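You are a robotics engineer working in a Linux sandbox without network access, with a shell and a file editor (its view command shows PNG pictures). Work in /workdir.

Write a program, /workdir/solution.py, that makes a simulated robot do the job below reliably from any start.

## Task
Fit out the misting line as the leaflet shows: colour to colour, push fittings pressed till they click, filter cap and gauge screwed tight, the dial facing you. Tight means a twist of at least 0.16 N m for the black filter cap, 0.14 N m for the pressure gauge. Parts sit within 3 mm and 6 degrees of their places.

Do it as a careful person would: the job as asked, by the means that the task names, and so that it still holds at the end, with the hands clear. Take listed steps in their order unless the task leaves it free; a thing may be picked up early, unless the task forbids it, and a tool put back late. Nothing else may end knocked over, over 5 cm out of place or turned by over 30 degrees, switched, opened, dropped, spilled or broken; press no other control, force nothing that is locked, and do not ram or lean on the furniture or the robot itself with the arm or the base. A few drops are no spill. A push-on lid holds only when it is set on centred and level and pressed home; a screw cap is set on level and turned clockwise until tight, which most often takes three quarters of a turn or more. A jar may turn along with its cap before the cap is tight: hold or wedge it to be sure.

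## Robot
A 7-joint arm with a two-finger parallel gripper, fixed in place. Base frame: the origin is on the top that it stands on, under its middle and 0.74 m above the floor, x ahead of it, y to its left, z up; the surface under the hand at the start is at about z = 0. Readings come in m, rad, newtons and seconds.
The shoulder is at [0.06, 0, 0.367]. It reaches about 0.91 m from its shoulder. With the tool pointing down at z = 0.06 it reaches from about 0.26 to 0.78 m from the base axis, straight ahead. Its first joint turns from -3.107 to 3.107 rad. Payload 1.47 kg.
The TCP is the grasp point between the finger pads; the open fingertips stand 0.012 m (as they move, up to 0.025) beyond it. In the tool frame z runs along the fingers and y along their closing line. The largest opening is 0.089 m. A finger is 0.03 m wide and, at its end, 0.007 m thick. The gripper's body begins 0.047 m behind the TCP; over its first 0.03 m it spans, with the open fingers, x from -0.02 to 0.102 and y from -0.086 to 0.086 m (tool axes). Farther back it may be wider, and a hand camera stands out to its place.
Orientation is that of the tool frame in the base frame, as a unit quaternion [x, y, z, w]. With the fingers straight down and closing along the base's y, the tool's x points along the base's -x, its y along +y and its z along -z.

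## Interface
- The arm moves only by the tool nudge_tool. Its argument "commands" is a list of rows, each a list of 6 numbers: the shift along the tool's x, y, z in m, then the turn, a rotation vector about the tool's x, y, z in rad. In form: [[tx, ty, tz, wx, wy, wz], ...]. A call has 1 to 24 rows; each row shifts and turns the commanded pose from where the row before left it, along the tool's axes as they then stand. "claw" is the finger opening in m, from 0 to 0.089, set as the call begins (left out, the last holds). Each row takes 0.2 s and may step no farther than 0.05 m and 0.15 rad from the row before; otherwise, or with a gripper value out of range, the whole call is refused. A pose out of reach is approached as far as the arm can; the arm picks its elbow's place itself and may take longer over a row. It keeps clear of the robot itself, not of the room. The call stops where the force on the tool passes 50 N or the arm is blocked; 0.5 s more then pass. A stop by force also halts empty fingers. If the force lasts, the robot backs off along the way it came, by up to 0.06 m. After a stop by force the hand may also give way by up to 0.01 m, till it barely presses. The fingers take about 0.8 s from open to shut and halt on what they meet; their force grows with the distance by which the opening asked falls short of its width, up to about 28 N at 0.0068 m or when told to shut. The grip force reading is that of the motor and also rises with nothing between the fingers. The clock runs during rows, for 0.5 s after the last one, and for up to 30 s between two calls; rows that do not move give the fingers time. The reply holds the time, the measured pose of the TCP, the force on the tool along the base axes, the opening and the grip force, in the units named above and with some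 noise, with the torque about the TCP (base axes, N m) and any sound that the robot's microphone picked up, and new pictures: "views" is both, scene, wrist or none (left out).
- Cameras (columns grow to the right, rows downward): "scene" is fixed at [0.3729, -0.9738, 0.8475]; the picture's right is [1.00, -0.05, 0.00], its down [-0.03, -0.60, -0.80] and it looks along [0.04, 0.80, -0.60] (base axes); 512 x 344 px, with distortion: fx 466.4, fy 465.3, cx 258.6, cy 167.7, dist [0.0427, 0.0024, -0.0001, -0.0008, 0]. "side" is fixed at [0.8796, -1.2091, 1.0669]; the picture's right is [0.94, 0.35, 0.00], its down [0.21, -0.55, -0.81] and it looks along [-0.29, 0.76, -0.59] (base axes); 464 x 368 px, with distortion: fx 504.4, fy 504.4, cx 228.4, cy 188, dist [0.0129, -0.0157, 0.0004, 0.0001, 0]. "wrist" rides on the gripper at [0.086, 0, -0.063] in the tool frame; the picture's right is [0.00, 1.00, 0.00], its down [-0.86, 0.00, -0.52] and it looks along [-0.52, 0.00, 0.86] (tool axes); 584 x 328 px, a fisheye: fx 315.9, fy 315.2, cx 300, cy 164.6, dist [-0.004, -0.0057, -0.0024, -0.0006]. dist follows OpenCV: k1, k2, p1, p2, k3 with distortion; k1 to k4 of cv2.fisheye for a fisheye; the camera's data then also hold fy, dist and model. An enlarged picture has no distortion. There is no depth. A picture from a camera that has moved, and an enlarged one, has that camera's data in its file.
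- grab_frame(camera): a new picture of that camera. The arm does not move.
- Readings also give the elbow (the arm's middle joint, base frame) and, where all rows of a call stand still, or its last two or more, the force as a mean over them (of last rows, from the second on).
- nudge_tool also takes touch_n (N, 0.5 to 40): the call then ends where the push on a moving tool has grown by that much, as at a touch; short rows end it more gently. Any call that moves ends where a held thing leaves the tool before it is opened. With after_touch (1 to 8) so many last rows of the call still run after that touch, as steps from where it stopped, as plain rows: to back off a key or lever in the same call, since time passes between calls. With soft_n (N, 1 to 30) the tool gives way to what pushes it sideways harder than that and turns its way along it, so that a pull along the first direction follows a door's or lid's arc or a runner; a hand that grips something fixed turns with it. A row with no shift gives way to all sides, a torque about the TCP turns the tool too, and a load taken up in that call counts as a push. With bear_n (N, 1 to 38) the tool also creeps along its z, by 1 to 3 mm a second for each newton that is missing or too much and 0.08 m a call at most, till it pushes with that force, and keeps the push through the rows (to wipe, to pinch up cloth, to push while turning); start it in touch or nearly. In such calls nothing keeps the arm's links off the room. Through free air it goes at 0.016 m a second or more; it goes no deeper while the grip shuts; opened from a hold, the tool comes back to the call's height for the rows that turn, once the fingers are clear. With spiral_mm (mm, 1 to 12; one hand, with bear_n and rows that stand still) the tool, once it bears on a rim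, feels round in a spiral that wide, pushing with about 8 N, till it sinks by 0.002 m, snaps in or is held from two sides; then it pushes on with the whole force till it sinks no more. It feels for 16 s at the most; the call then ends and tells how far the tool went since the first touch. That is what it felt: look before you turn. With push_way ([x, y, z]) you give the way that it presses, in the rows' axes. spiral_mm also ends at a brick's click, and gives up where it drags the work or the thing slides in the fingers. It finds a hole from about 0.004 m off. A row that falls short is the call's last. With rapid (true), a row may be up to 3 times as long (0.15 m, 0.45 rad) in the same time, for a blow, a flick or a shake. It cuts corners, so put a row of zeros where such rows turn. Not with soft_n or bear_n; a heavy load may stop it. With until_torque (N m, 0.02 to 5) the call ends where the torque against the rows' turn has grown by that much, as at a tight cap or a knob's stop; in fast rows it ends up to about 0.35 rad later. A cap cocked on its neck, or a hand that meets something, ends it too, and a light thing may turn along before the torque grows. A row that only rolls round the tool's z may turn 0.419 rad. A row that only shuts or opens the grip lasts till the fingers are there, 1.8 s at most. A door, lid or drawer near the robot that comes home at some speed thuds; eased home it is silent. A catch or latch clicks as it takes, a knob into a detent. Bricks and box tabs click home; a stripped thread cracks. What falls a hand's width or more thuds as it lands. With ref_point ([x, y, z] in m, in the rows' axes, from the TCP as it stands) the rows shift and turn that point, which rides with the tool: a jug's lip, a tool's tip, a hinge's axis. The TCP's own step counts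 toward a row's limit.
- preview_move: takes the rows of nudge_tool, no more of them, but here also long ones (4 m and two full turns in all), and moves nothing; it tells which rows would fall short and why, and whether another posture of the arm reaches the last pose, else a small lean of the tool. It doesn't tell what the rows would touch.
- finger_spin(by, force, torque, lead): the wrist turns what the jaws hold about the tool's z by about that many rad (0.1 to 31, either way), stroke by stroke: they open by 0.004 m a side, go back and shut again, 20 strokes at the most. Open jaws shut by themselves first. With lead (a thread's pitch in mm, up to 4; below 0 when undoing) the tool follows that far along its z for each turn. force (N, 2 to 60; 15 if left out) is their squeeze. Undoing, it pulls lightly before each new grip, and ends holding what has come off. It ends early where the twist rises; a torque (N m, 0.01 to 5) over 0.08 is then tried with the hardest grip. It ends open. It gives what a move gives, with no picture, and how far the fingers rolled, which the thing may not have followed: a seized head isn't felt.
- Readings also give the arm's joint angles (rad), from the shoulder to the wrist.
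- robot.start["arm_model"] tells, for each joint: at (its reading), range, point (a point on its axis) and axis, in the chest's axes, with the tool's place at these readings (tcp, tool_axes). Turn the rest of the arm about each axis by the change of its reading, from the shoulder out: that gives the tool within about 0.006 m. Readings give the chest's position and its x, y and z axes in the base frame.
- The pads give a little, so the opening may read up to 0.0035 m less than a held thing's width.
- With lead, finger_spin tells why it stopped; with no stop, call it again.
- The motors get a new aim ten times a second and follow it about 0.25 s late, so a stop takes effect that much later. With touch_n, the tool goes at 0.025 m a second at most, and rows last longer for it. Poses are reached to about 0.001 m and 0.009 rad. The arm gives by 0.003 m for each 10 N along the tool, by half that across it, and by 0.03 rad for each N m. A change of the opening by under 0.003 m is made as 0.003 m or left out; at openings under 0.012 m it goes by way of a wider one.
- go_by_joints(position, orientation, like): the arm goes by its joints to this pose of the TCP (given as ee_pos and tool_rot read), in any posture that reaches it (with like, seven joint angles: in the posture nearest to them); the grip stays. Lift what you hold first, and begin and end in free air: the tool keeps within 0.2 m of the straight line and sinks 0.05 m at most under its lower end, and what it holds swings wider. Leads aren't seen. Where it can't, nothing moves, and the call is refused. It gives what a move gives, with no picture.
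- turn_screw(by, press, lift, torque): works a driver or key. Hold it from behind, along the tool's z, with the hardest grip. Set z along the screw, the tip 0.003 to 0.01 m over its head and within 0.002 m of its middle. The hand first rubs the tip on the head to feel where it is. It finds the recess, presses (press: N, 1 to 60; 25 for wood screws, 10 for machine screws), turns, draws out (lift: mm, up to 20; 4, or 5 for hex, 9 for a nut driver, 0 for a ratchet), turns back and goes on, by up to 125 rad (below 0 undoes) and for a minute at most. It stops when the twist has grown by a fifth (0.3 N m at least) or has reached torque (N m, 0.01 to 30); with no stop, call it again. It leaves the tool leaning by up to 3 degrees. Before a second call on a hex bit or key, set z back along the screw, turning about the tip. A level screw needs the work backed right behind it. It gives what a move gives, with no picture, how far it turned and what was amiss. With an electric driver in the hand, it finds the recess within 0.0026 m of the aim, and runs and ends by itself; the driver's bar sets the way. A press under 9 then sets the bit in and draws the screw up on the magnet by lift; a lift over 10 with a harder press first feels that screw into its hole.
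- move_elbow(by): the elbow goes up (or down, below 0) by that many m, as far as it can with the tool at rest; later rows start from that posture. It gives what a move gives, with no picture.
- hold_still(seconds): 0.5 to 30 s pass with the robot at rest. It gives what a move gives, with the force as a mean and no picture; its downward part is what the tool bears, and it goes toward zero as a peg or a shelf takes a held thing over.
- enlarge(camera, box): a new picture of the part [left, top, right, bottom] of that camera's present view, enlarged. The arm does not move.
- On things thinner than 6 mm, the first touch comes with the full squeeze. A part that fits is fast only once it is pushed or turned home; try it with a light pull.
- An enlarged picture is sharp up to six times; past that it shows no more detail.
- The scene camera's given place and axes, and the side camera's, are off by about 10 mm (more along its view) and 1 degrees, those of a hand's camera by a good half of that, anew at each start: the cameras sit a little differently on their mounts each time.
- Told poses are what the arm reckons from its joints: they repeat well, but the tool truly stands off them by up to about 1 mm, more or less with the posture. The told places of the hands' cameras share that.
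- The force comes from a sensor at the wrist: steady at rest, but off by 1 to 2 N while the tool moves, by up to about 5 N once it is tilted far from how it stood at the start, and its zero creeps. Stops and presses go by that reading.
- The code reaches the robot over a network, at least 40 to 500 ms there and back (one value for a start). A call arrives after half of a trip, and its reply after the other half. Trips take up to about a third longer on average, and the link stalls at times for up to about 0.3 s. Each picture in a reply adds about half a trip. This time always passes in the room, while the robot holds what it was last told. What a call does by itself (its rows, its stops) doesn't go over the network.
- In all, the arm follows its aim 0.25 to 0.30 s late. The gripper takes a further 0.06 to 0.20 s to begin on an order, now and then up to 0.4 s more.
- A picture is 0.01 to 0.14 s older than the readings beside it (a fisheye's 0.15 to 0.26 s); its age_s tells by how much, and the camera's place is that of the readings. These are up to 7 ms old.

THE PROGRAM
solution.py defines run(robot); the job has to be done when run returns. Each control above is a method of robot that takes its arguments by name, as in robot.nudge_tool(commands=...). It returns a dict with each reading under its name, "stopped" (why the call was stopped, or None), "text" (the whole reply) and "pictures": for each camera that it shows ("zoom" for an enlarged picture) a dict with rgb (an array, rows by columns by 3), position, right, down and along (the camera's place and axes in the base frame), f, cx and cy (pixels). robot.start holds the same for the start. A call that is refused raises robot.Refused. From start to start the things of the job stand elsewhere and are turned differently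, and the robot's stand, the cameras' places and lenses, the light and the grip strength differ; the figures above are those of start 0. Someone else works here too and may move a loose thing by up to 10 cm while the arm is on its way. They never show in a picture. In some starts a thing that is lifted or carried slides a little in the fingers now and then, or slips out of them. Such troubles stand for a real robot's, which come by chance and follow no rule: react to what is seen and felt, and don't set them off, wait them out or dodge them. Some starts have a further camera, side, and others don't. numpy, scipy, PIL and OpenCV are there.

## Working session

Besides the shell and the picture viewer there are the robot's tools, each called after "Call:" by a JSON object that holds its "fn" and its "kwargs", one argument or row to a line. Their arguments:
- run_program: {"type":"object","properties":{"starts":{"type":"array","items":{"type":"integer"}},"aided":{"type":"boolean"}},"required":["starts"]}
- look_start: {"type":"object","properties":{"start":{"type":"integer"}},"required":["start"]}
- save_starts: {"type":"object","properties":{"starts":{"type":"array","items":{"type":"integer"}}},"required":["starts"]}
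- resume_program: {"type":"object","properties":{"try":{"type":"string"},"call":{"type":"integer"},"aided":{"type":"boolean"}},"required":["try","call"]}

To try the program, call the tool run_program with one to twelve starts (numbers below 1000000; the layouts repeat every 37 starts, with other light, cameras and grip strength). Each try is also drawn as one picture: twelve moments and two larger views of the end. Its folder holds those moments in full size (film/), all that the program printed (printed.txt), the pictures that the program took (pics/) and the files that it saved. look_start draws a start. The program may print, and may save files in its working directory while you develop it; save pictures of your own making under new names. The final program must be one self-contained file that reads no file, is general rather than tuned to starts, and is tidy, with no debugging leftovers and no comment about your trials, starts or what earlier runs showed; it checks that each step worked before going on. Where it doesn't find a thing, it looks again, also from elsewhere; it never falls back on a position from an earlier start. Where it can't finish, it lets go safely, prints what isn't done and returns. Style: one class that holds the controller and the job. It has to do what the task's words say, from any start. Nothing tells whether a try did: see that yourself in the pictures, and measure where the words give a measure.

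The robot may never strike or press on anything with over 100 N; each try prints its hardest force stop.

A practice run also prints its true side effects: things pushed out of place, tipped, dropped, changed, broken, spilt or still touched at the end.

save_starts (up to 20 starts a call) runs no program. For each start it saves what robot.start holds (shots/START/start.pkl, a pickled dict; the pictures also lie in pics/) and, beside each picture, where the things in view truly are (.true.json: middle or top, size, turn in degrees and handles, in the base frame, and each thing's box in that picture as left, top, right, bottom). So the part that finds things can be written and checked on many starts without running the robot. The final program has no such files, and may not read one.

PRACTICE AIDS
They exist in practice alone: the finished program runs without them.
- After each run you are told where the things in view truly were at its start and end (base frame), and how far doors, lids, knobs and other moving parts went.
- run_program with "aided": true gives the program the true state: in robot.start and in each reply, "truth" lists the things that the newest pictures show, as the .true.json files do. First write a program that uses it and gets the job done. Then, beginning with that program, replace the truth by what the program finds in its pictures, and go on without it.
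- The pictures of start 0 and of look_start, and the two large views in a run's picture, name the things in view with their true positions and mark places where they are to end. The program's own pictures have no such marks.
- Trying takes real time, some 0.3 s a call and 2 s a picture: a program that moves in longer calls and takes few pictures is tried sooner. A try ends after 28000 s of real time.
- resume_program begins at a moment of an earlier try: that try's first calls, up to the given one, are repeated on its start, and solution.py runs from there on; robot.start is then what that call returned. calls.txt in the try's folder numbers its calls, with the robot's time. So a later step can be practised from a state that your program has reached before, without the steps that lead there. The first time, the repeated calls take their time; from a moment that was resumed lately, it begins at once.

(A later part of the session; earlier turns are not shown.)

```bash
cd /workdir && cat src/f_grasps.py src/e_robot.py
```

```text
# ---------------------------------------------------------------- grasps

PITCHES = np.radians(np.arange(-165, 181, 15))
BENCH = [block((-2000, -2000, -100), (2000, 2000, 0), step=2000)]


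def pinches(name):
    """Ways to pinch a part: closing direction, middle and half length of the line of touch, width, cost."""
    ways = []
    for low, high, radius, cost in PARTS[name].bands:
        touch = 8 * EAST if low == high else (high - low) / 2 * UP
        ways.append((NORTH, (low + high) / 2 * UP * MM, touch * MM, 2 * radius * MM, cost))
    if name == "gauge":
        ways += [(np.array([0, np.cos(a), np.sin(a)]), middle_of(name), 8 * MM * EAST, 44 * MM, 0.5)
                 for a in (-0.8, -0.4, 0.4, 0.8)]
    elif length_of(name) < 0.07:
        ways.append((UP, middle_of(name), 4 * MM * EAST, length_of(name), 0.8))
    return ways


@lru_cache(None)
def grasps_of(name):
    """Tool poses in the part's frame at which the pads hold it and the hand touches it nowhere else."""
    found = []
    for way, (closing, middle, touch, width, cost) in enumerate(pinches(name)):
        tip, line = finger_tip(width), middle + np.linspace(-1, 1, 17)[:, None] * touch
        points, margins = hand_points(round(width / MM))
        for index, pitch in enumerate(PITCHES):
            base = pose(pos=middle) @ turn(pitch * closing) @ pose(np.c_[-EAST, closing, np.cross(closing, EAST)])
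            for side, depth in itertools.product((0, -4, 4, -8, 8, -11, 11), (3, 4.5, 6, 8, 10, 13)):
                frame = base @ shift(side * MM, 0, depth * MM - tip)
                local = carry(inverse(frame), line)
                inside = np.minimum(15 * MM - abs(local[:, 0]), tip - local[:, 2])
                held = np.mean(inside > 1.5 * MM) * 2 * np.linalg.norm(touch)
                if held > 5 * MM and inside.max() > 3.5 * MM and (
                        distance(SHAPES[name], carry(frame, points), 5 * MM) - margins).min() > -0.7 * MM:
                    price = cost + ramp(held, 0.013, 0.004) + 0.6 * ramp(inside.mean(), 0.008, 0.001) + 0.01 * abs(side)
                    found += [SimpleNamespace(frame=frame, width=width, opening=min(width + slack, FULL_OPENING),
                                              cost=price + extra, family=way * len(PITCHES) + index)
                              for slack, extra in ((14 * MM, 0), (7 * MM, 0.5), (4 * MM, 1.3))]
    return sorted(found, key=lambda grasp: grasp.cost)


def like(name, frame, other):
    """A part's pose, turned about the part's own axis to match another one if that makes no difference."""
    return frame if name == "gauge" else aimed(frame[:3, 2], other[:3, 0], frame[:3, 3])


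def spun(frame):
    """A pose turned every way about its axis, at no cost."""
    return [(frame @ turn(roll * UP), 0) for roll in np.arange(24) * np.pi / 12]


def twins(name, frame):
    """Poses in which a resting part looks the same, each with the cost of gripping it that way."""
    axis = frame[:3, 2]
    if name == "gauge":
        return [(frame @ turn(roll * UP), 0) for roll in (0, np.pi)]
    if abs(axis[2]) > 0.7:
        return spun(frame)
    return [(aimed(axis, UP, frame[:3, 3]) @ turn((roll + lean) * UP), 2 * abs(lean))
            for roll in (0, np.pi) for lean in (0, -0.25, 0.25, -0.5, 0.5)]


def stances(name, grasps, poses, obstacles, supports, now, hover):
    """What each grasp costs at each of a part's poses, which come with costs of their own.

    The table holds lower bounds from the arm's postures. Its function best(g) also weighs how close
    the hand comes to things, and gives the least cost of grasp g and the index of that pose.
    """
    frames = np.array([frame for frame, _ in poses]) @ np.array([grasp.frame for grasp in grasps])[:, None]
    corners = np.array([[(x, side * (grasp.width / 2 + 7 * MM), finger_tip(grasp.width))
                         for x in (-15.5 * MM, 15.5 * MM) for side in (1, -1)] for grasp in grasps])
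    low = np.einsum("gpj,gcj->gpc", frames[:, :, 2, :3], corners).min(2) + frames[:, :, 2, 3]
    usable = (low > 1.3 * MM) & (frames[:, :, 2, 3] - 0.15 * frames[:, :, 2, 2] > 0.06) & (frames[:, :, 2, 2] < 0.15)
    bounds, joints = np.full(usable.shape, np.inf), np.zeros(usable.shape + (7,))
    rows, columns = np.nonzero(usable)
    if len(rows):
        families = np.array([grasp.family for grasp in grasps])
        _, first, group = np.unique(families[rows] * len(poses) + columns, return_index=True, return_inverse=True)
        samples = frames[rows[first], columns[first]]
        angles, cost = postures(samples, obstacles, now)
        above, miss = solve_joints(shift(0, 0, hover) @ samples, angles, 8, 0)
        cost = np.where((miss < 1e-3) & np.isfinite(strain(above, obstacles)), cost, np.inf)
        cost += 0.6 * np.arccos(np.clip(-samples[:, 2, 2], -1, 1)) ** 2 + 0.3 * ramp(samples[:, 2, 0], 0, -1)
        bounds[rows, columns], joints[rows, columns] = cost[group], angles[group]
        bounds += [cost for _, cost in poses]

    @lru_cache(None)
    def best(g):
        least = (np.inf, None)
        for p in np.argsort(bounds[g]):
            if bounds[g, p] >= least[0] - 0.1:
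                break
            cost = bounds[g, p] + crowding(frames[g, p], grasps[g], obstacles + STAND, supports,
                                           placed(SHAPES[name], poses[p][0]))
            least = (cost, p) if cost < least[0] else least
        return least

    return SimpleNamespace(bounds=bounds, frames=frames, joints=joints, best=best)


def crowding(frame, grasp, obstacles, supports, own):
    """The cost of how close the hand comes to obstacles as it comes down to frame and shuts.

    The supports of the part, and its own solids, may be passed closely.
    """
    frames = np.array([shift(0, 0, height) @ frame for height in (0, 0.008, 0.02, 0.035)])
    if min(hand_gaps(frames[:1], opening, supports, 2 * MM)[0] for opening in (grasp.opening, grasp.width)) < 1.2 * MM:
        return np.inf
    gap = min(hand_gaps(frames[:1], grasp.width, obstacles)[0], hand_gaps(frames, grasp.opening, obstacles).min())
    if gap < MM or hand_gaps(frames[1:], grasp.opening, own, 2 * MM).min() < 0:
        return np.inf
    return 0.5 * ramp(gap, 0.015, 0.005) + 1.5 * ramp(gap, 0.005, 0.001)


def cheapest(grasps, *tables, patience=150):
    """The grasp that costs least over the tables, as far as patience goes after the first: its cost and index."""
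    bounds = np.array([grasp.cost for grasp in grasps]) + sum(table.bounds.min(1) for table in tables)
    least = (np.inf, None)
    for g in np.argsort(bounds):
        patience -= least[1] is not None
        if bounds[g] >= least[0] - 0.1 or patience < 0:
            break
        cost = grasps[g].cost
        for table in tables:
            cost += table.best(g)[0] if cost < least[0] else 0
        least = (cost, g) if cost < least[0] else least
    return least


def sweeps(body, obstacles):
    """Ways to slide the points of body into the open with the shut fingertips: tool poses, strokes and costs."""
    tips, middle, found = hull_points(hand_shape(0)[:2]), (body.min(0) + body.max(0)) / 2 * [1, 1, 0], []
    leans = [0 * UP] + [lean * heading(side) for lean in (0.4, 0.8) for side in spaced(0, 2 * np.pi, 1.1)]
    heights = (body[:, 2].min() + 2.5 * MM, max(body[:, 2].max() - 0.012, BOARD[0].bounds[1, 2] + 1.5 * MM))
    for angle in spaced(0, 2 * np.pi, 0.4):
        ahead = heading(angle)
        room = distance(obstacles, body + np.linspace(0.005, 0.06, 12)[:, None, None] * ahead, 0.04).min(1)
        for height, lean, quarter in itertools.product(heights, leans, range(4)) if room.min() > -1.5 * MM else ():
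            frame = aimed(lean - UP, heading(angle + quarter * np.pi / 2))
            points = carry(frame, tips)
            low = points[points[:, 2] < points[:, 2].min() + 6 * MM]
            foot = np.r_[low[:, :2].mean(0), low[:, 2].min()]
            back = ((body[body[:, 2] > height] - middle) @ ahead).min() - ((low - foot) @ ahead).max() - 3 * MM
            frame = shift(middle + back * ahead + height * UP - foot) @ frame
            moves = [0 * UP, 0.02 * UP, 0.03 * ahead, 0.06 * ahead]
            gap = hand_gaps(np.array([shift(move) @ frame for move in moves]), 0, obstacles).min()
            if gap > MM and np.ptp(low[low[:, 2] < foot[2] + 2 * MM], axis=0).max() > 0.01:
                cost = 6 * ramp(room[-1], 0.04, 0) + ramp(gap, 0.008, 0) + np.linalg.norm(lean) + 100 * height
                found.append((frame, 0.06 * ahead, cost))
    return [np.array([option[k] for option in found]) for k in range(3)]


# ---------------------------------------------------------------- the robot

FULL_OPENING = 0.089
JOINT_POINTS = np.array([[60, 0, 367], [60, 0, 367], [60, 0, 660], [112.5, 0, 660], [35, 0, 1002.5], [35, 0, 1002.5],
                         [-41, 0, 1099.5], [-41, 0, 1249.3]]) * MM
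JOINT_RANGES = np.array([[-3.05, 3.05], [-2.02, 2.05], [-3.05, 3.05], [-0.05, 3.15], [-3.05, 3.05], [-1.65, 3.1],
                         [-3.05, 3.05]])
# Balls round the links of the upright arm: the joint that carries it, middle and radius in mm.
ARM_BALLS = np.array([
    (1, 60, 0, 367, 68), (1, 60, 80, 367, 60), (1, 60, 70, 450, 62), (1, 60, 0, 510, 56), (2, 70, 0, 590, 56),
    (2, 112, 0, 660, 60), (3, 112, -70, 660, 55), (3, 55, -60, 710, 55), (3, 35, -5, 780, 52), (4, 35, 0, 840, 48),
    (4, 35, -25, 895, 48), (4, 35, -45, 950, 46), (4, 35, -60, 1002, 46), (5, 35, 25, 1002, 52), (5, -41, 0, 970, 46),
    (5, -5, 0, 1005, 48), (5, -41, 0, 1040, 44), (6, -41, 0, 1085, 44)])
HAND_BALLS = np.array([(0, 0, -110, 52), (0, 0, -55, 52), (0, 0, 0, 35), (92, 0, -76, 24)])
STAND = [block((-125, -125, 0), (145, 215, 100)), lathe([(100, 0, "any"), (100, 66, "any"), (430, 66, "any"),
                                                         (430, 0, "any")], shift(0.06, 0, 0), 20)]
POST = [block((-125, 145, 100), (-65, 205, 1000), step=100)]
MOUNT = pose(np.c_[[0, 1, 0], [-0.8556, 0, -0.5177], [-0.5177, 0, 0.8556]], (0.0855, 0, -0.063))


def knuckle_swing(opening):
    return np.arcsin((35.465 - (88.9 - opening / MM) / 2) / 55)


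def finger_tip(opening):
    """How far the fingertips stand beyond the TCP."""
    return (55 * np.cos(knuckle_swing(opening)) - 30) * MM


@lru_cache(None)
def hand_shape(opening_mm):
    """The hand in the tool frame; the finger ends come first."""
    half, tip = opening_mm / 2, finger_tip(opening_mm * MM) / MM
    swing = knuckle_swing(opening_mm * MM)
    shape = [block((-15.5, s * half, tip - 21), (15.5, s * (half + 7), tip), step=4) for s in (1, -1)]
    for s in (1, -1):
        knuckle = shift(0, s * 0.035, -0.091) @ turn(-s * swing * EAST)
        shape += [block((-15.5, s * half, tip - 40), (15.5, s * (half + 14), tip - 21), step=6),
                  block((-16, s * half, tip - 55), (16, s * (half + 22), tip - 39), step=7),
                  block((-16, s * (half + 5), tip - 69), (16, s * (half + 33), tip - 52), step=8),
                  block((-7, s * -6, 0), (7, s * 24, 48), frame=knuckle)]
    return shape + [
        block((-24, -53, -80), (24, 53, -47)), block((-32, -53, -115), (32, 53, -80), step=14),
        block((-39, -50, -150), (39, 50, -115), step=14), block((-61, -22, -130), (-36, 22, -73), step=14),
        block((-14, -14, -30), (14, 14, 0), frame=MOUNT), block((-7, 0, -28), (7, 85, -12), frame=MOUNT)]


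@lru_cache(None)
def hand_points(opening_mm):
    """Points on the hand, and the margin that each keeps for the coarseness of the model."""
    ends, rest = hull_points(hand_shape(opening_mm)[:2]), hull_points(hand_shape(opening_mm)[2:])
    return np.vstack([ends, rest]), np.r_[np.zeros(len(ends)), 4 * MM * ramp(rest[:, 2], 0, -0.06)]


def hand_gaps(frames, opening, obstacles, reach=0.015):
    """How far the hand, at each of frames, keeps off the obstacles."""
    points, margins = hand_points(round(opening / MM))
    return (distance(obstacles, carry_each(frames, points), reach + 4 * MM) - margins).min(1)


def link_frames(joints):
    """For rows of joint angles: the turn and the joint point of every link, then those of the tool."""
    rot, point = np.tile(np.eye(3), (len(joints), 1, 1)), np.tile(JOINT_POINTS[0], (len(joints), 1))
    rots, points = [], []
    for j, angle in enumerate(joints.T[..., None]):
        a, b = ((0, 1), (2, 0))[j % 2]
        cos, sin, first, second, rot = np.cos(angle), np.sin(angle), rot[..., a], rot[..., b], rot.copy()
        rot[..., a], rot[..., b] = cos * first + sin * second, cos * second - sin * first
        rots.append(rot)
        points.append(point)
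        point = point + rot @ (JOINT_POINTS[j + 1] - JOINT_POINTS[j])
    return np.stack(rots + [rot * [-1, -1, 1]], 1), np.stack(points + [point], 1)


def tool_frames(joints):
    rots, points = link_frames(np.atleast_2d(joints))
    frames = np.tile(np.eye(4), (len(rots), 1, 1))
    frames[:, :3, :3], frames[:, :3, 3] = rots[:, -1], points[:, -1]
    return frames


def jacobians(rots, points):
    axes = np.stack([rots[:, j, :, 2 - j % 2] for j in range(7)], 1)
    return np.concatenate([np.cross(axes, points[:, -1:] - points[:, :-1]), axes], 2).transpose(0, 2, 1)


def arm_balls(rots, points):
    link = ARM_BALLS[:, 0]
    return points[:, link] + np.einsum("nbij,bj->nbi", rots[:, link], ARM_BALLS[:, 1:4] * MM - JOINT_POINTS[link])


def solve_joints(frames, joints, rounds=30, relax=1.0):
    """Joint angles that bring the tool to frames, starting from joints, and what each misses by."""
    joints, scale = np.array(joints, float), np.repeat([1, 0.3], 3)
    for left in range(rounds, -1, -1):
        rots, points = link_frames(joints)
        spin = Rotation.from_matrix(frames[:, :3, :3] @ rots[:, -1].transpose(0, 2, 1)).as_rotvec()
        error = np.c_[frames[:, :3, 3] - points[:, -1], spin] * scale
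        if not left:
            return joints, np.linalg.norm(error, axis=1)
        jacobian = jacobians(rots, points) * scale[:, None]
        drift = np.clip(joints, *(JOINT_RANGES.T + [[0.4], [-0.4]])) - joints
        drift[:, 2] -= 0.1 * joints[:, 2]
        drift *= 0.5 * relax * (left > 6)
        push = np.linalg.solve(jacobian @ jacobian.transpose(0, 2, 1) + 1e-4 * np.eye(6),
                               error[..., None] - jacobian @ drift[..., None])
        step = drift + (jacobian.transpose(0, 2, 1) @ push)[..., 0]
        joints += step / np.maximum(1, 2 * abs(step).max(1, keepdims=True))
        if relax:
            joints[:, ::2] = wrap(joints[:, ::2])
        joints[:, 1::2] = np.clip(joints[:, 1::2], *JOINT_RANGES[1::2].T)


def moved_joints(joints, frames):
    """Joint angles at frames that lie near the tool's pose at joints, without a change of posture."""
    return solve_joints(frames, np.broadcast_to(joints, (len(frames), 7)), 12, 0)


def arm_gaps(joints, obstacles):
    """How far the arm's links keep off the obstacles, the bench, the robot's stand and the robot itself."""
    rots, points = link_frames(joints)
    balls, radii = arm_balls(rots, points), ARM_BALLS[:, 4] * MM
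    hand = HAND_BALLS[:, :3] * MM @ rots[:, -1].transpose(0, 2, 1) + points[:, -1:]
    room = np.minimum(distance(obstacles + STAND, balls[:, 8:], 0.12), balls[:, 8:, 2]) - radii[8:]
    post = distance(POST, balls, 0.12) - radii - 0.015
    wrist = np.linalg.norm(balls[:, 11:, None] - balls[:, None, :5], axis=3) - radii[11:, None] - radii[:5]
    folded = np.linalg.norm(hand[:, :, None] - balls[:, None, :12], axis=3) - HAND_BALLS[:, 3:] * MM - radii[:12]
    return np.min([gaps.reshape(len(joints), -1).min(1) for gaps in (room, post, wrist, folded)], axis=0)


def strain(joints, obstacles):
    """The cost of postures: near joint limits, stretched out, twisted or close to something."""
    margins = np.minimum(joints - JOINT_RANGES[:, 0], JOINT_RANGES[:, 1] - joints) + [0, 0, 0, 0.1, 0, 0, 0]
    gaps = arm_gaps(joints, obstacles)
    cost = (ramp(margins, 0.5, 0.1).sum(1) + 1.5 * ramp(gaps, 0.05, 0.01) + ramp(joints[:, 3], 0.8, 0.3)
            + ramp(joints[:, 1], -0.7, -1.3) + 0.15 * abs(joints[:, 2]) + 0.1 * abs(joints[:, 4]))
    return np.where((margins.min(1) > 0.12) & (gaps > 0.01) & (joints[:, 3] > 0.3), cost, np.inf)


def postures(frames, obstacles, now):
    """The best joint angles for each of frames and their cost, infinite where there are none."""
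    seeds = np.array([(-0.7 * swing, 0.2, swing, 1.9, roll, 1, 0)
                      for swing in (-0.8, 0, 0.8) for roll in (-1.5, 0, 1.5, 3)])
    wrists = carry_each(frames, -0.25 * UP[None])[:, 0]
    seeds = seeds + np.arctan2(wrists[:, 1], wrists[:, 0] - JOINT_POINTS[0, 0])[:, None, None] * np.eye(7)[0]
    joints, miss = solve_joints(np.repeat(frames, seeds.shape[1], 0), seeds.reshape(-1, 7))
    cost = np.where(miss < 1e-3, strain(joints, obstacles) + 0.04 * abs(joints - now).sum(1), np.inf)
    best = cost.reshape(len(frames), -1).argmin(1) + np.arange(len(frames)) * seeds.shape[1]
    return joints[best], cost[best]
```

```bash
cd /workdir && cat src/a_head.py src/c_models.py
```

```text
"""Fit out the misting line in the order of the leaflet.

Every thing is modelled as a few turned or box-shaped solids. The models serve to
measure poses in enlarged wrist pictures and to keep the arm clear of the bench.
Poses are 4 x 4 matrices in the base frame, lengths are metres unless marked mm.
"""
import itertools
from contextlib import suppress
from functools import lru_cache
from types import SimpleNamespace

import cv2
import numpy as np
from scipy.spatial import ConvexHull
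from scipy.spatial.transform import Rotation

MM = 0.001
EAST, NORTH, UP = np.eye(3)


# ---------------------------------------------------------------- poses

def unit(v):
    return v / np.maximum(np.linalg.norm(v, axis=-1, keepdims=True), 1e-12)


def pose(rot=np.eye(3), pos=(0, 0, 0)):
    out = np.eye(4)
    out[:3, :3], out[:3, 3] = rot, pos
    return out


def shift(*pos):
    return pose(pos=np.ravel(pos))


def turn(rotvec):
    return pose(Rotation.from_rotvec(rotvec).as_matrix())


def screw(step):
    """The pose of three shifts and a rotation vector."""
    return shift(step[:3]) @ turn(step[3:])


def inverse(frame):
    return pose(frame[:3, :3].T, -frame[:3, 3] @ frame[:3, :3])


def carry(frame, points):
    return np.asarray(points) @ frame[:3, :3].T + frame[:3, 3]


def carry_each(frames, points):
    return points @ frames[:, :3, :3].transpose(0, 2, 1) + frames[:, None, :3, 3]


def level_pose(x, y, angle):
    return shift(x, y, 0) @ turn(angle * UP)


def about(point, rotvec):
    """The motion that turns space about a point."""
    return shift(point) @ turn(rotvec) @ shift(-np.asarray(point))


def twist(frame):
    """The inverse of screw."""
    return np.r_[frame[:3, 3], Rotation.from_matrix(frame[:3, :3]).as_rotvec()]


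def aimed(z, x_hint, pos=(0, 0, 0)):
    """A pose with the given z axis and its x axis as near to x_hint as can be."""
    z = unit(np.asarray(z, float))
    x = x_hint - z * (z @ x_hint)
    x = unit(x if np.linalg.norm(x) > 1e-6 else np.cross(z, np.roll(x_hint, 1)))
    return pose(np.c_[x, np.cross(z, x), z], pos)


def heading(angle):
    return np.array([np.cos(angle), np.sin(angle), 0])


def bearing(v):
    return np.arctan2(v[1], v[0])


def angle_between(a, b):
    return np.arccos(np.clip(a @ b, -1, 1))


def wrap(angle):
    return (angle + np.pi) % (2 * np.pi) - np.pi


def ramp(value, low, high):
    return np.clip((value - low) / (high - low), 0, 1)


def spaced(low, high, step):
    """The middles of equal pieces of an interval, none longer than step."""
    count = max(1, int(np.ceil(abs(high - low) / step)))
    return low + (high - low) * (np.arange(count) + 0.5) / count


# ---------------------------------------------------------------- the things

PAINTS = ("any", "blue", "yellow", "green", "red", "orange", "brass", "black", "grey", "white")
COLOURS, RISER_LENGTHS = ("blue", "yellow", "green"), (74, 94, 114)
ALONG_X = turn(np.pi / 2 * NORTH)


def riser(c, length):
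    top = length - 11
    return [lathe([(0, 0, c), (0, 5, c), (1, 6, c), (13, 6, c), (13, 9, c), (18, 9, c), (19, 8, c), (19, 7, c),
                   (top - 5, 7, c), (top - 4, 8.5, c), (top - 1, 8.5, c), (top, 7.5, c), (top, 5, c),
                   (length - 1, 5, c), (length, 4, c), (length, 0, c)])]


def valve(c):
    k = "black"
    return [lathe([(10, 0, k), (10, 5.3, k), (1.2, 5.3, k), (0, 6.5, k), (0, 10.5, k), (11.5, 10.5, c), (11.5, 11, c),
                   (13.5, 13, c), (26, 13, c), (28, 11, c), (28, 4, k), (36, 4, k), (37, 3, k), (37, 0, k)])]


def nozzle(c):
    w = "white"
    return [lathe([(10, 0, "any"), (10, 4.3, "any"), (1.2, 4.3, c), (0, 5.5, c), (0, 9, c), (16, 9, c), (21, 3, c),
                   (21, 1.5, "any"), (26, 1.5, w), (26, 2, w), (29, 7.5, w), (31, 7.5, w), (31, 0, w)], step=1.5)]


def port(paint, top):
    return [lathe([(top - 15, 0, "any"), (top - 15, 11.5, paint), (top, 11.5, paint), (top, 7.5, paint),
                   (top - 1.2, 6.3, "any"), (top - 13, 6.3, "any"), (top - 13, 0, "any")], step=1.5)]


SHAPES = {
    "screen": [lathe([(0, 0, "orange"), (0, 14, "orange"), (1, 15, "orange"), (9, 15, "orange"), (9, 14.2, "grey"),
                      (57, 14.2, "orange"), (57, 15, "orange"), (65, 15, "orange"), (66, 14, "orange"),
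                      (66, 0, "orange")], step=2.5)],
    "cap": [lathe([(27, 0, "black"), (27, 24, "black"), (0, 24, "black"), (0, 28, "black"), (31, 28, "black"),
                   (32, 27, "black"), (32, 0, "black")], step=3)],
    "gauge": [lathe([(0, 0, "brass"), (0, 5, "brass"), (1, 6, "brass"), (12, 6, "brass"), (12, 8.8, "brass"),
                     (20, 8.8, "brass"), (20, 5, "brass"), (27, 5, "brass"), (27, 0, "brass")], step=1.5),
              lathe([(-9, 0, "white"), (-9, 19, "any"), (-9, 22, "black"), (7, 22, "black"), (9, 20, "black"),
                     (9, 0, "black")], shift(0, 0, 48 * MM) @ ALONG_X, 2.5)],
    "knob": [lathe([(12, 0, "any"), (12, 4.8, "any"), (1.2, 4.8, "red"), (0, 6, "red"), (0, 11, "red"),
                    (13.5, 11, "red"), (13.5, 18.2, "red"), (23, 18.2, "red"), (25, 16, "red"), (25, 0, "red")])],
    "bung": [lathe([(0, 0, "white"), (0, 5, "white"), (1, 6, "white"), (12, 6, "white"), (12, 10, "white"),
                    (13, 11, "white"), (25, 11, "white"), (26, 10, "white"), (26, 0, "white")], step=1.5)],
}
for colour, length in zip(COLOURS, RISER_LENGTHS):
    SHAPES.update({colour + " riser": riser(colour, length), colour + " valve": valve(colour),
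                   colour + " nozzle": nozzle(colour)})

# The line's frame: origin on the bench under the blue port, x towards the bung, y towards the leaflet.
BOWL_X, TAP_X, GAUGE_X, BUNG_X, PORT_PITCH, PORT_TOP = -195, -130, -65, 160, 55, 66
PORTS = {"bowl": BOWL_X, "tap": TAP_X, "brass port": GAUGE_X, "blue port": 0, "yellow port": PORT_PITCH,
         "green port": 2 * PORT_PITCH, "grey port": BUNG_X}
SHAPES.update({paint + " port": port(paint, PORT_TOP) for paint in COLOURS + ("brass", "grey")})
SHAPES["tap"] = [lathe([(17, 0, "any"), (17, 15, "brass"), (57, 15, "brass"), (58, 14, "brass"), (58, 4.5, "brass"),
                        (68, 4.5, "brass"), (69, 3.5, "brass"), (69, 0, "brass")], step=1.5)]
SHAPES["bowl"] = [lathe([(12, 0, "any"), (12, 28, "grey"), (63, 28, "grey"), (63, 23.5, "grey"), (75, 23.5, "grey"),
                         (75, 17.5, "grey"), (73, 15.5, "any"), (22, 15.5, "any"), (22, 0, "any")])]


def rod(x0, x1, radius, paint):
    return lathe([(x0, 0, paint), (x0, radius, paint), (x1, radius, paint), (x1, 0, paint)],
                 shift(0, 0, 32 * MM) @ ALONG_X, 5)


PIPE = [rod(-172, 176, 13.5, "grey"), rod(176, 190, 16, "black"), rod(-257, -222, 9, "brass")]
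CLAMPS = [solid for x in (-97, 27.5, 135) for solid in (rod(x - 5, x + 5, 16, "black"),
                                                      block((x - 5, -19, 12), (x + 5, 19, 34), "black"))]
BOARD = [block((-250, -42, 0), (195, 42, 12), step=20)]

# The leaflet's frame: origin at the middle of its foot, y towards its back.
SHEET = turn(-0.47 * EAST)
LEAFLET = [block((-212, -2, 0), (212, 40, 299), frame=SHEET, step=20), block((-212, 40, 0), (212, 195, 70), step=50)]
HOLDER, HOLDER_FLOOR = [block((-70, -28, 0), (150, 28, 22))], 9 * MM
# Kept clear, in the line's frame: the bung's stand past the bowl and the wall behind the leaflet.
SURROUNDS = [block((-357, -57, 0), (-303, -3, 21)), block((-1500, 470, 0), (1500, 600, 1500), step=500)]


def part(x, seat, rest, rim, base, paint, bands, lead=0):
    """A part's place on the line, in mm: its foot when home, when set in lightly and when it meets its base.

    bands are where it is pinched (low, high, radius, cost); lead is the pitch of its thread, if it has one.
    """
    return SimpleNamespace(seat=shift(x * MM, 0, seat * MM), rest=(rest - seat) * MM, travel=(rim - seat) * MM,
                           base=base, paint=paint, bands=bands, lead=lead * MM, snaps=rest > seat and not lead)


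PARTS = {
    "screen": part(BOWL_X, 22, 22, 75, "bowl", "orange", [(57, 65, 15, 0)]),
    "cap": part(BOWL_X, 63, 72, 88, "bowl", "black", [(8, 31, 28.5, 0)], 3),
    "gauge": part(GAUGE_X, 54, 58, PORT_TOP, "brass port", "black", [(48, 48, 22, 0), (12, 20, 8.8, 1)], 1.33),
    "knob": part(TAP_X, 58, 59, 69, "tap", "red", [(13.5, 23, 18.5, 0)]),
    "bung": part(BUNG_X, 54, 55, PORT_TOP, "grey port", "white", [(13, 25, 11.3, 0)]),
}
LINES = [(c, i * PORT_PITCH, n, PORT_TOP - 13 + n) for i, (c, n) in enumerate(zip(COLOURS, RISER_LENGTHS))]
PARTS.update({c + " riser": part(x, top - n, top - n + 1, PORT_TOP, c + " port", c, [(n - 40, n - 17, 7, 0)])
              for c, x, n, top in LINES})
PARTS.update({c + " valve": part(x, top - 11, top - 10, top, c + " riser", c, [(13.5, 26, 13, 0)])
              for c, x, n, top in LINES})
PARTS.update({c + " nozzle": part(x, top + 17, top + 18, top + 26, c + " valve", c, [(0, 16, 9, 0)])
              for c, x, n, top in LINES})


def middle_of(name):
    return SHAPES[name][-1].bounds.mean(0)


def length_of(name):
    return SHAPES[name][-1].bounds[1, 2]


def centre_of(name, frame):
    return carry(frame, length_of(name) / 2 * UP)


def top_of(name, frame):
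    return carry(frame, length_of(name) * UP)


def lowest(name, frame):
    return carry(frame, hull_points(SHAPES[name]))[:, 2].min()


def rest_slopes(name):
    """The angles of a turned part's axis over the floor when it lies on a flank."""
    section = SHAPES[name][0].section
    corners = section[ConvexHull(section).vertices]
    slopes = {0.0}
    for first, last in zip(corners, np.roll(corners, -1, 0)):
        run = (last - first) * np.sign(last - first)[0]
        feet = sorted(([first, last] - np.array([length_of(name) / 2, 0])) @ unit(run))
        if run[0] > 5 * MM and min(first[1], last[1]) > 0 and feet[0] < 3 * MM and feet[1] > -3 * MM:
            slopes.add(round(bearing(run), 1) and bearing(run))
    return slopes


@lru_cache(None)
def rest_poses(name):
    """The ways in which a part can rest on the bench, with its middle over the origin."""
    slopes = [0] if name == "gauge" else rest_slopes(name)
    turns = [aimed(heading(angle) + np.tan(slope) * UP, UP)
             for slope in slopes for angle in spaced(0, 2 * np.pi, 0.011 / length_of(name))]
    if name == "gauge":
        turns += [rot @ turn(np.pi * UP) for rot in turns]
    else:
        turns += [np.eye(4)] + ([] if name == "screen" else [turn(np.pi * EAST)])
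    frames = [rot @ shift(-middle_of(name)) for rot in turns]
    frames = [shift(0, 0, -lowest(name, frame)) @ frame for frame in frames]
    return frames + ([shift(0, 0, HOLDER_FLOOR)] if "riser" in name else [])


def in_holder(name, frame):
    return "riser" in name and frame[2, 2] > 0.9 and frame[2, 3] > HOLDER_FLOOR / 2


TILTS = np.array(list(itertools.product(np.linspace(-0.42, 0.42, 13), np.linspace(-0.42, 0.42, 13), [0])))


def settled(name, frame, steps):
    """The pose that a part takes when it is let down, from a rest pose, onto the bench and low boxes on it."""
    def lifts(frames):
        points = carry_each(frames, hull_points(SHAPES[name])[::3])
        ground = [step.bounds[1, 2] * (distance([step], points * [1, 1, 0] + MM * UP, MM) < 0) for step in steps]
        return (np.max(ground, axis=0) - points[..., 2]).max(1)

    if in_holder(name, frame) or lifts(frame[None])[0] < MM:
        return frame
    frames = np.array([about(centre_of(name, frame), tilt) @ frame for tilt in TILTS])
    heights = lifts(frames)
    best = np.argmin(heights + 2 * MM * np.linalg.norm(TILTS, axis=1))
    return shift(0, 0, heights[best]) @ frames[best]
```

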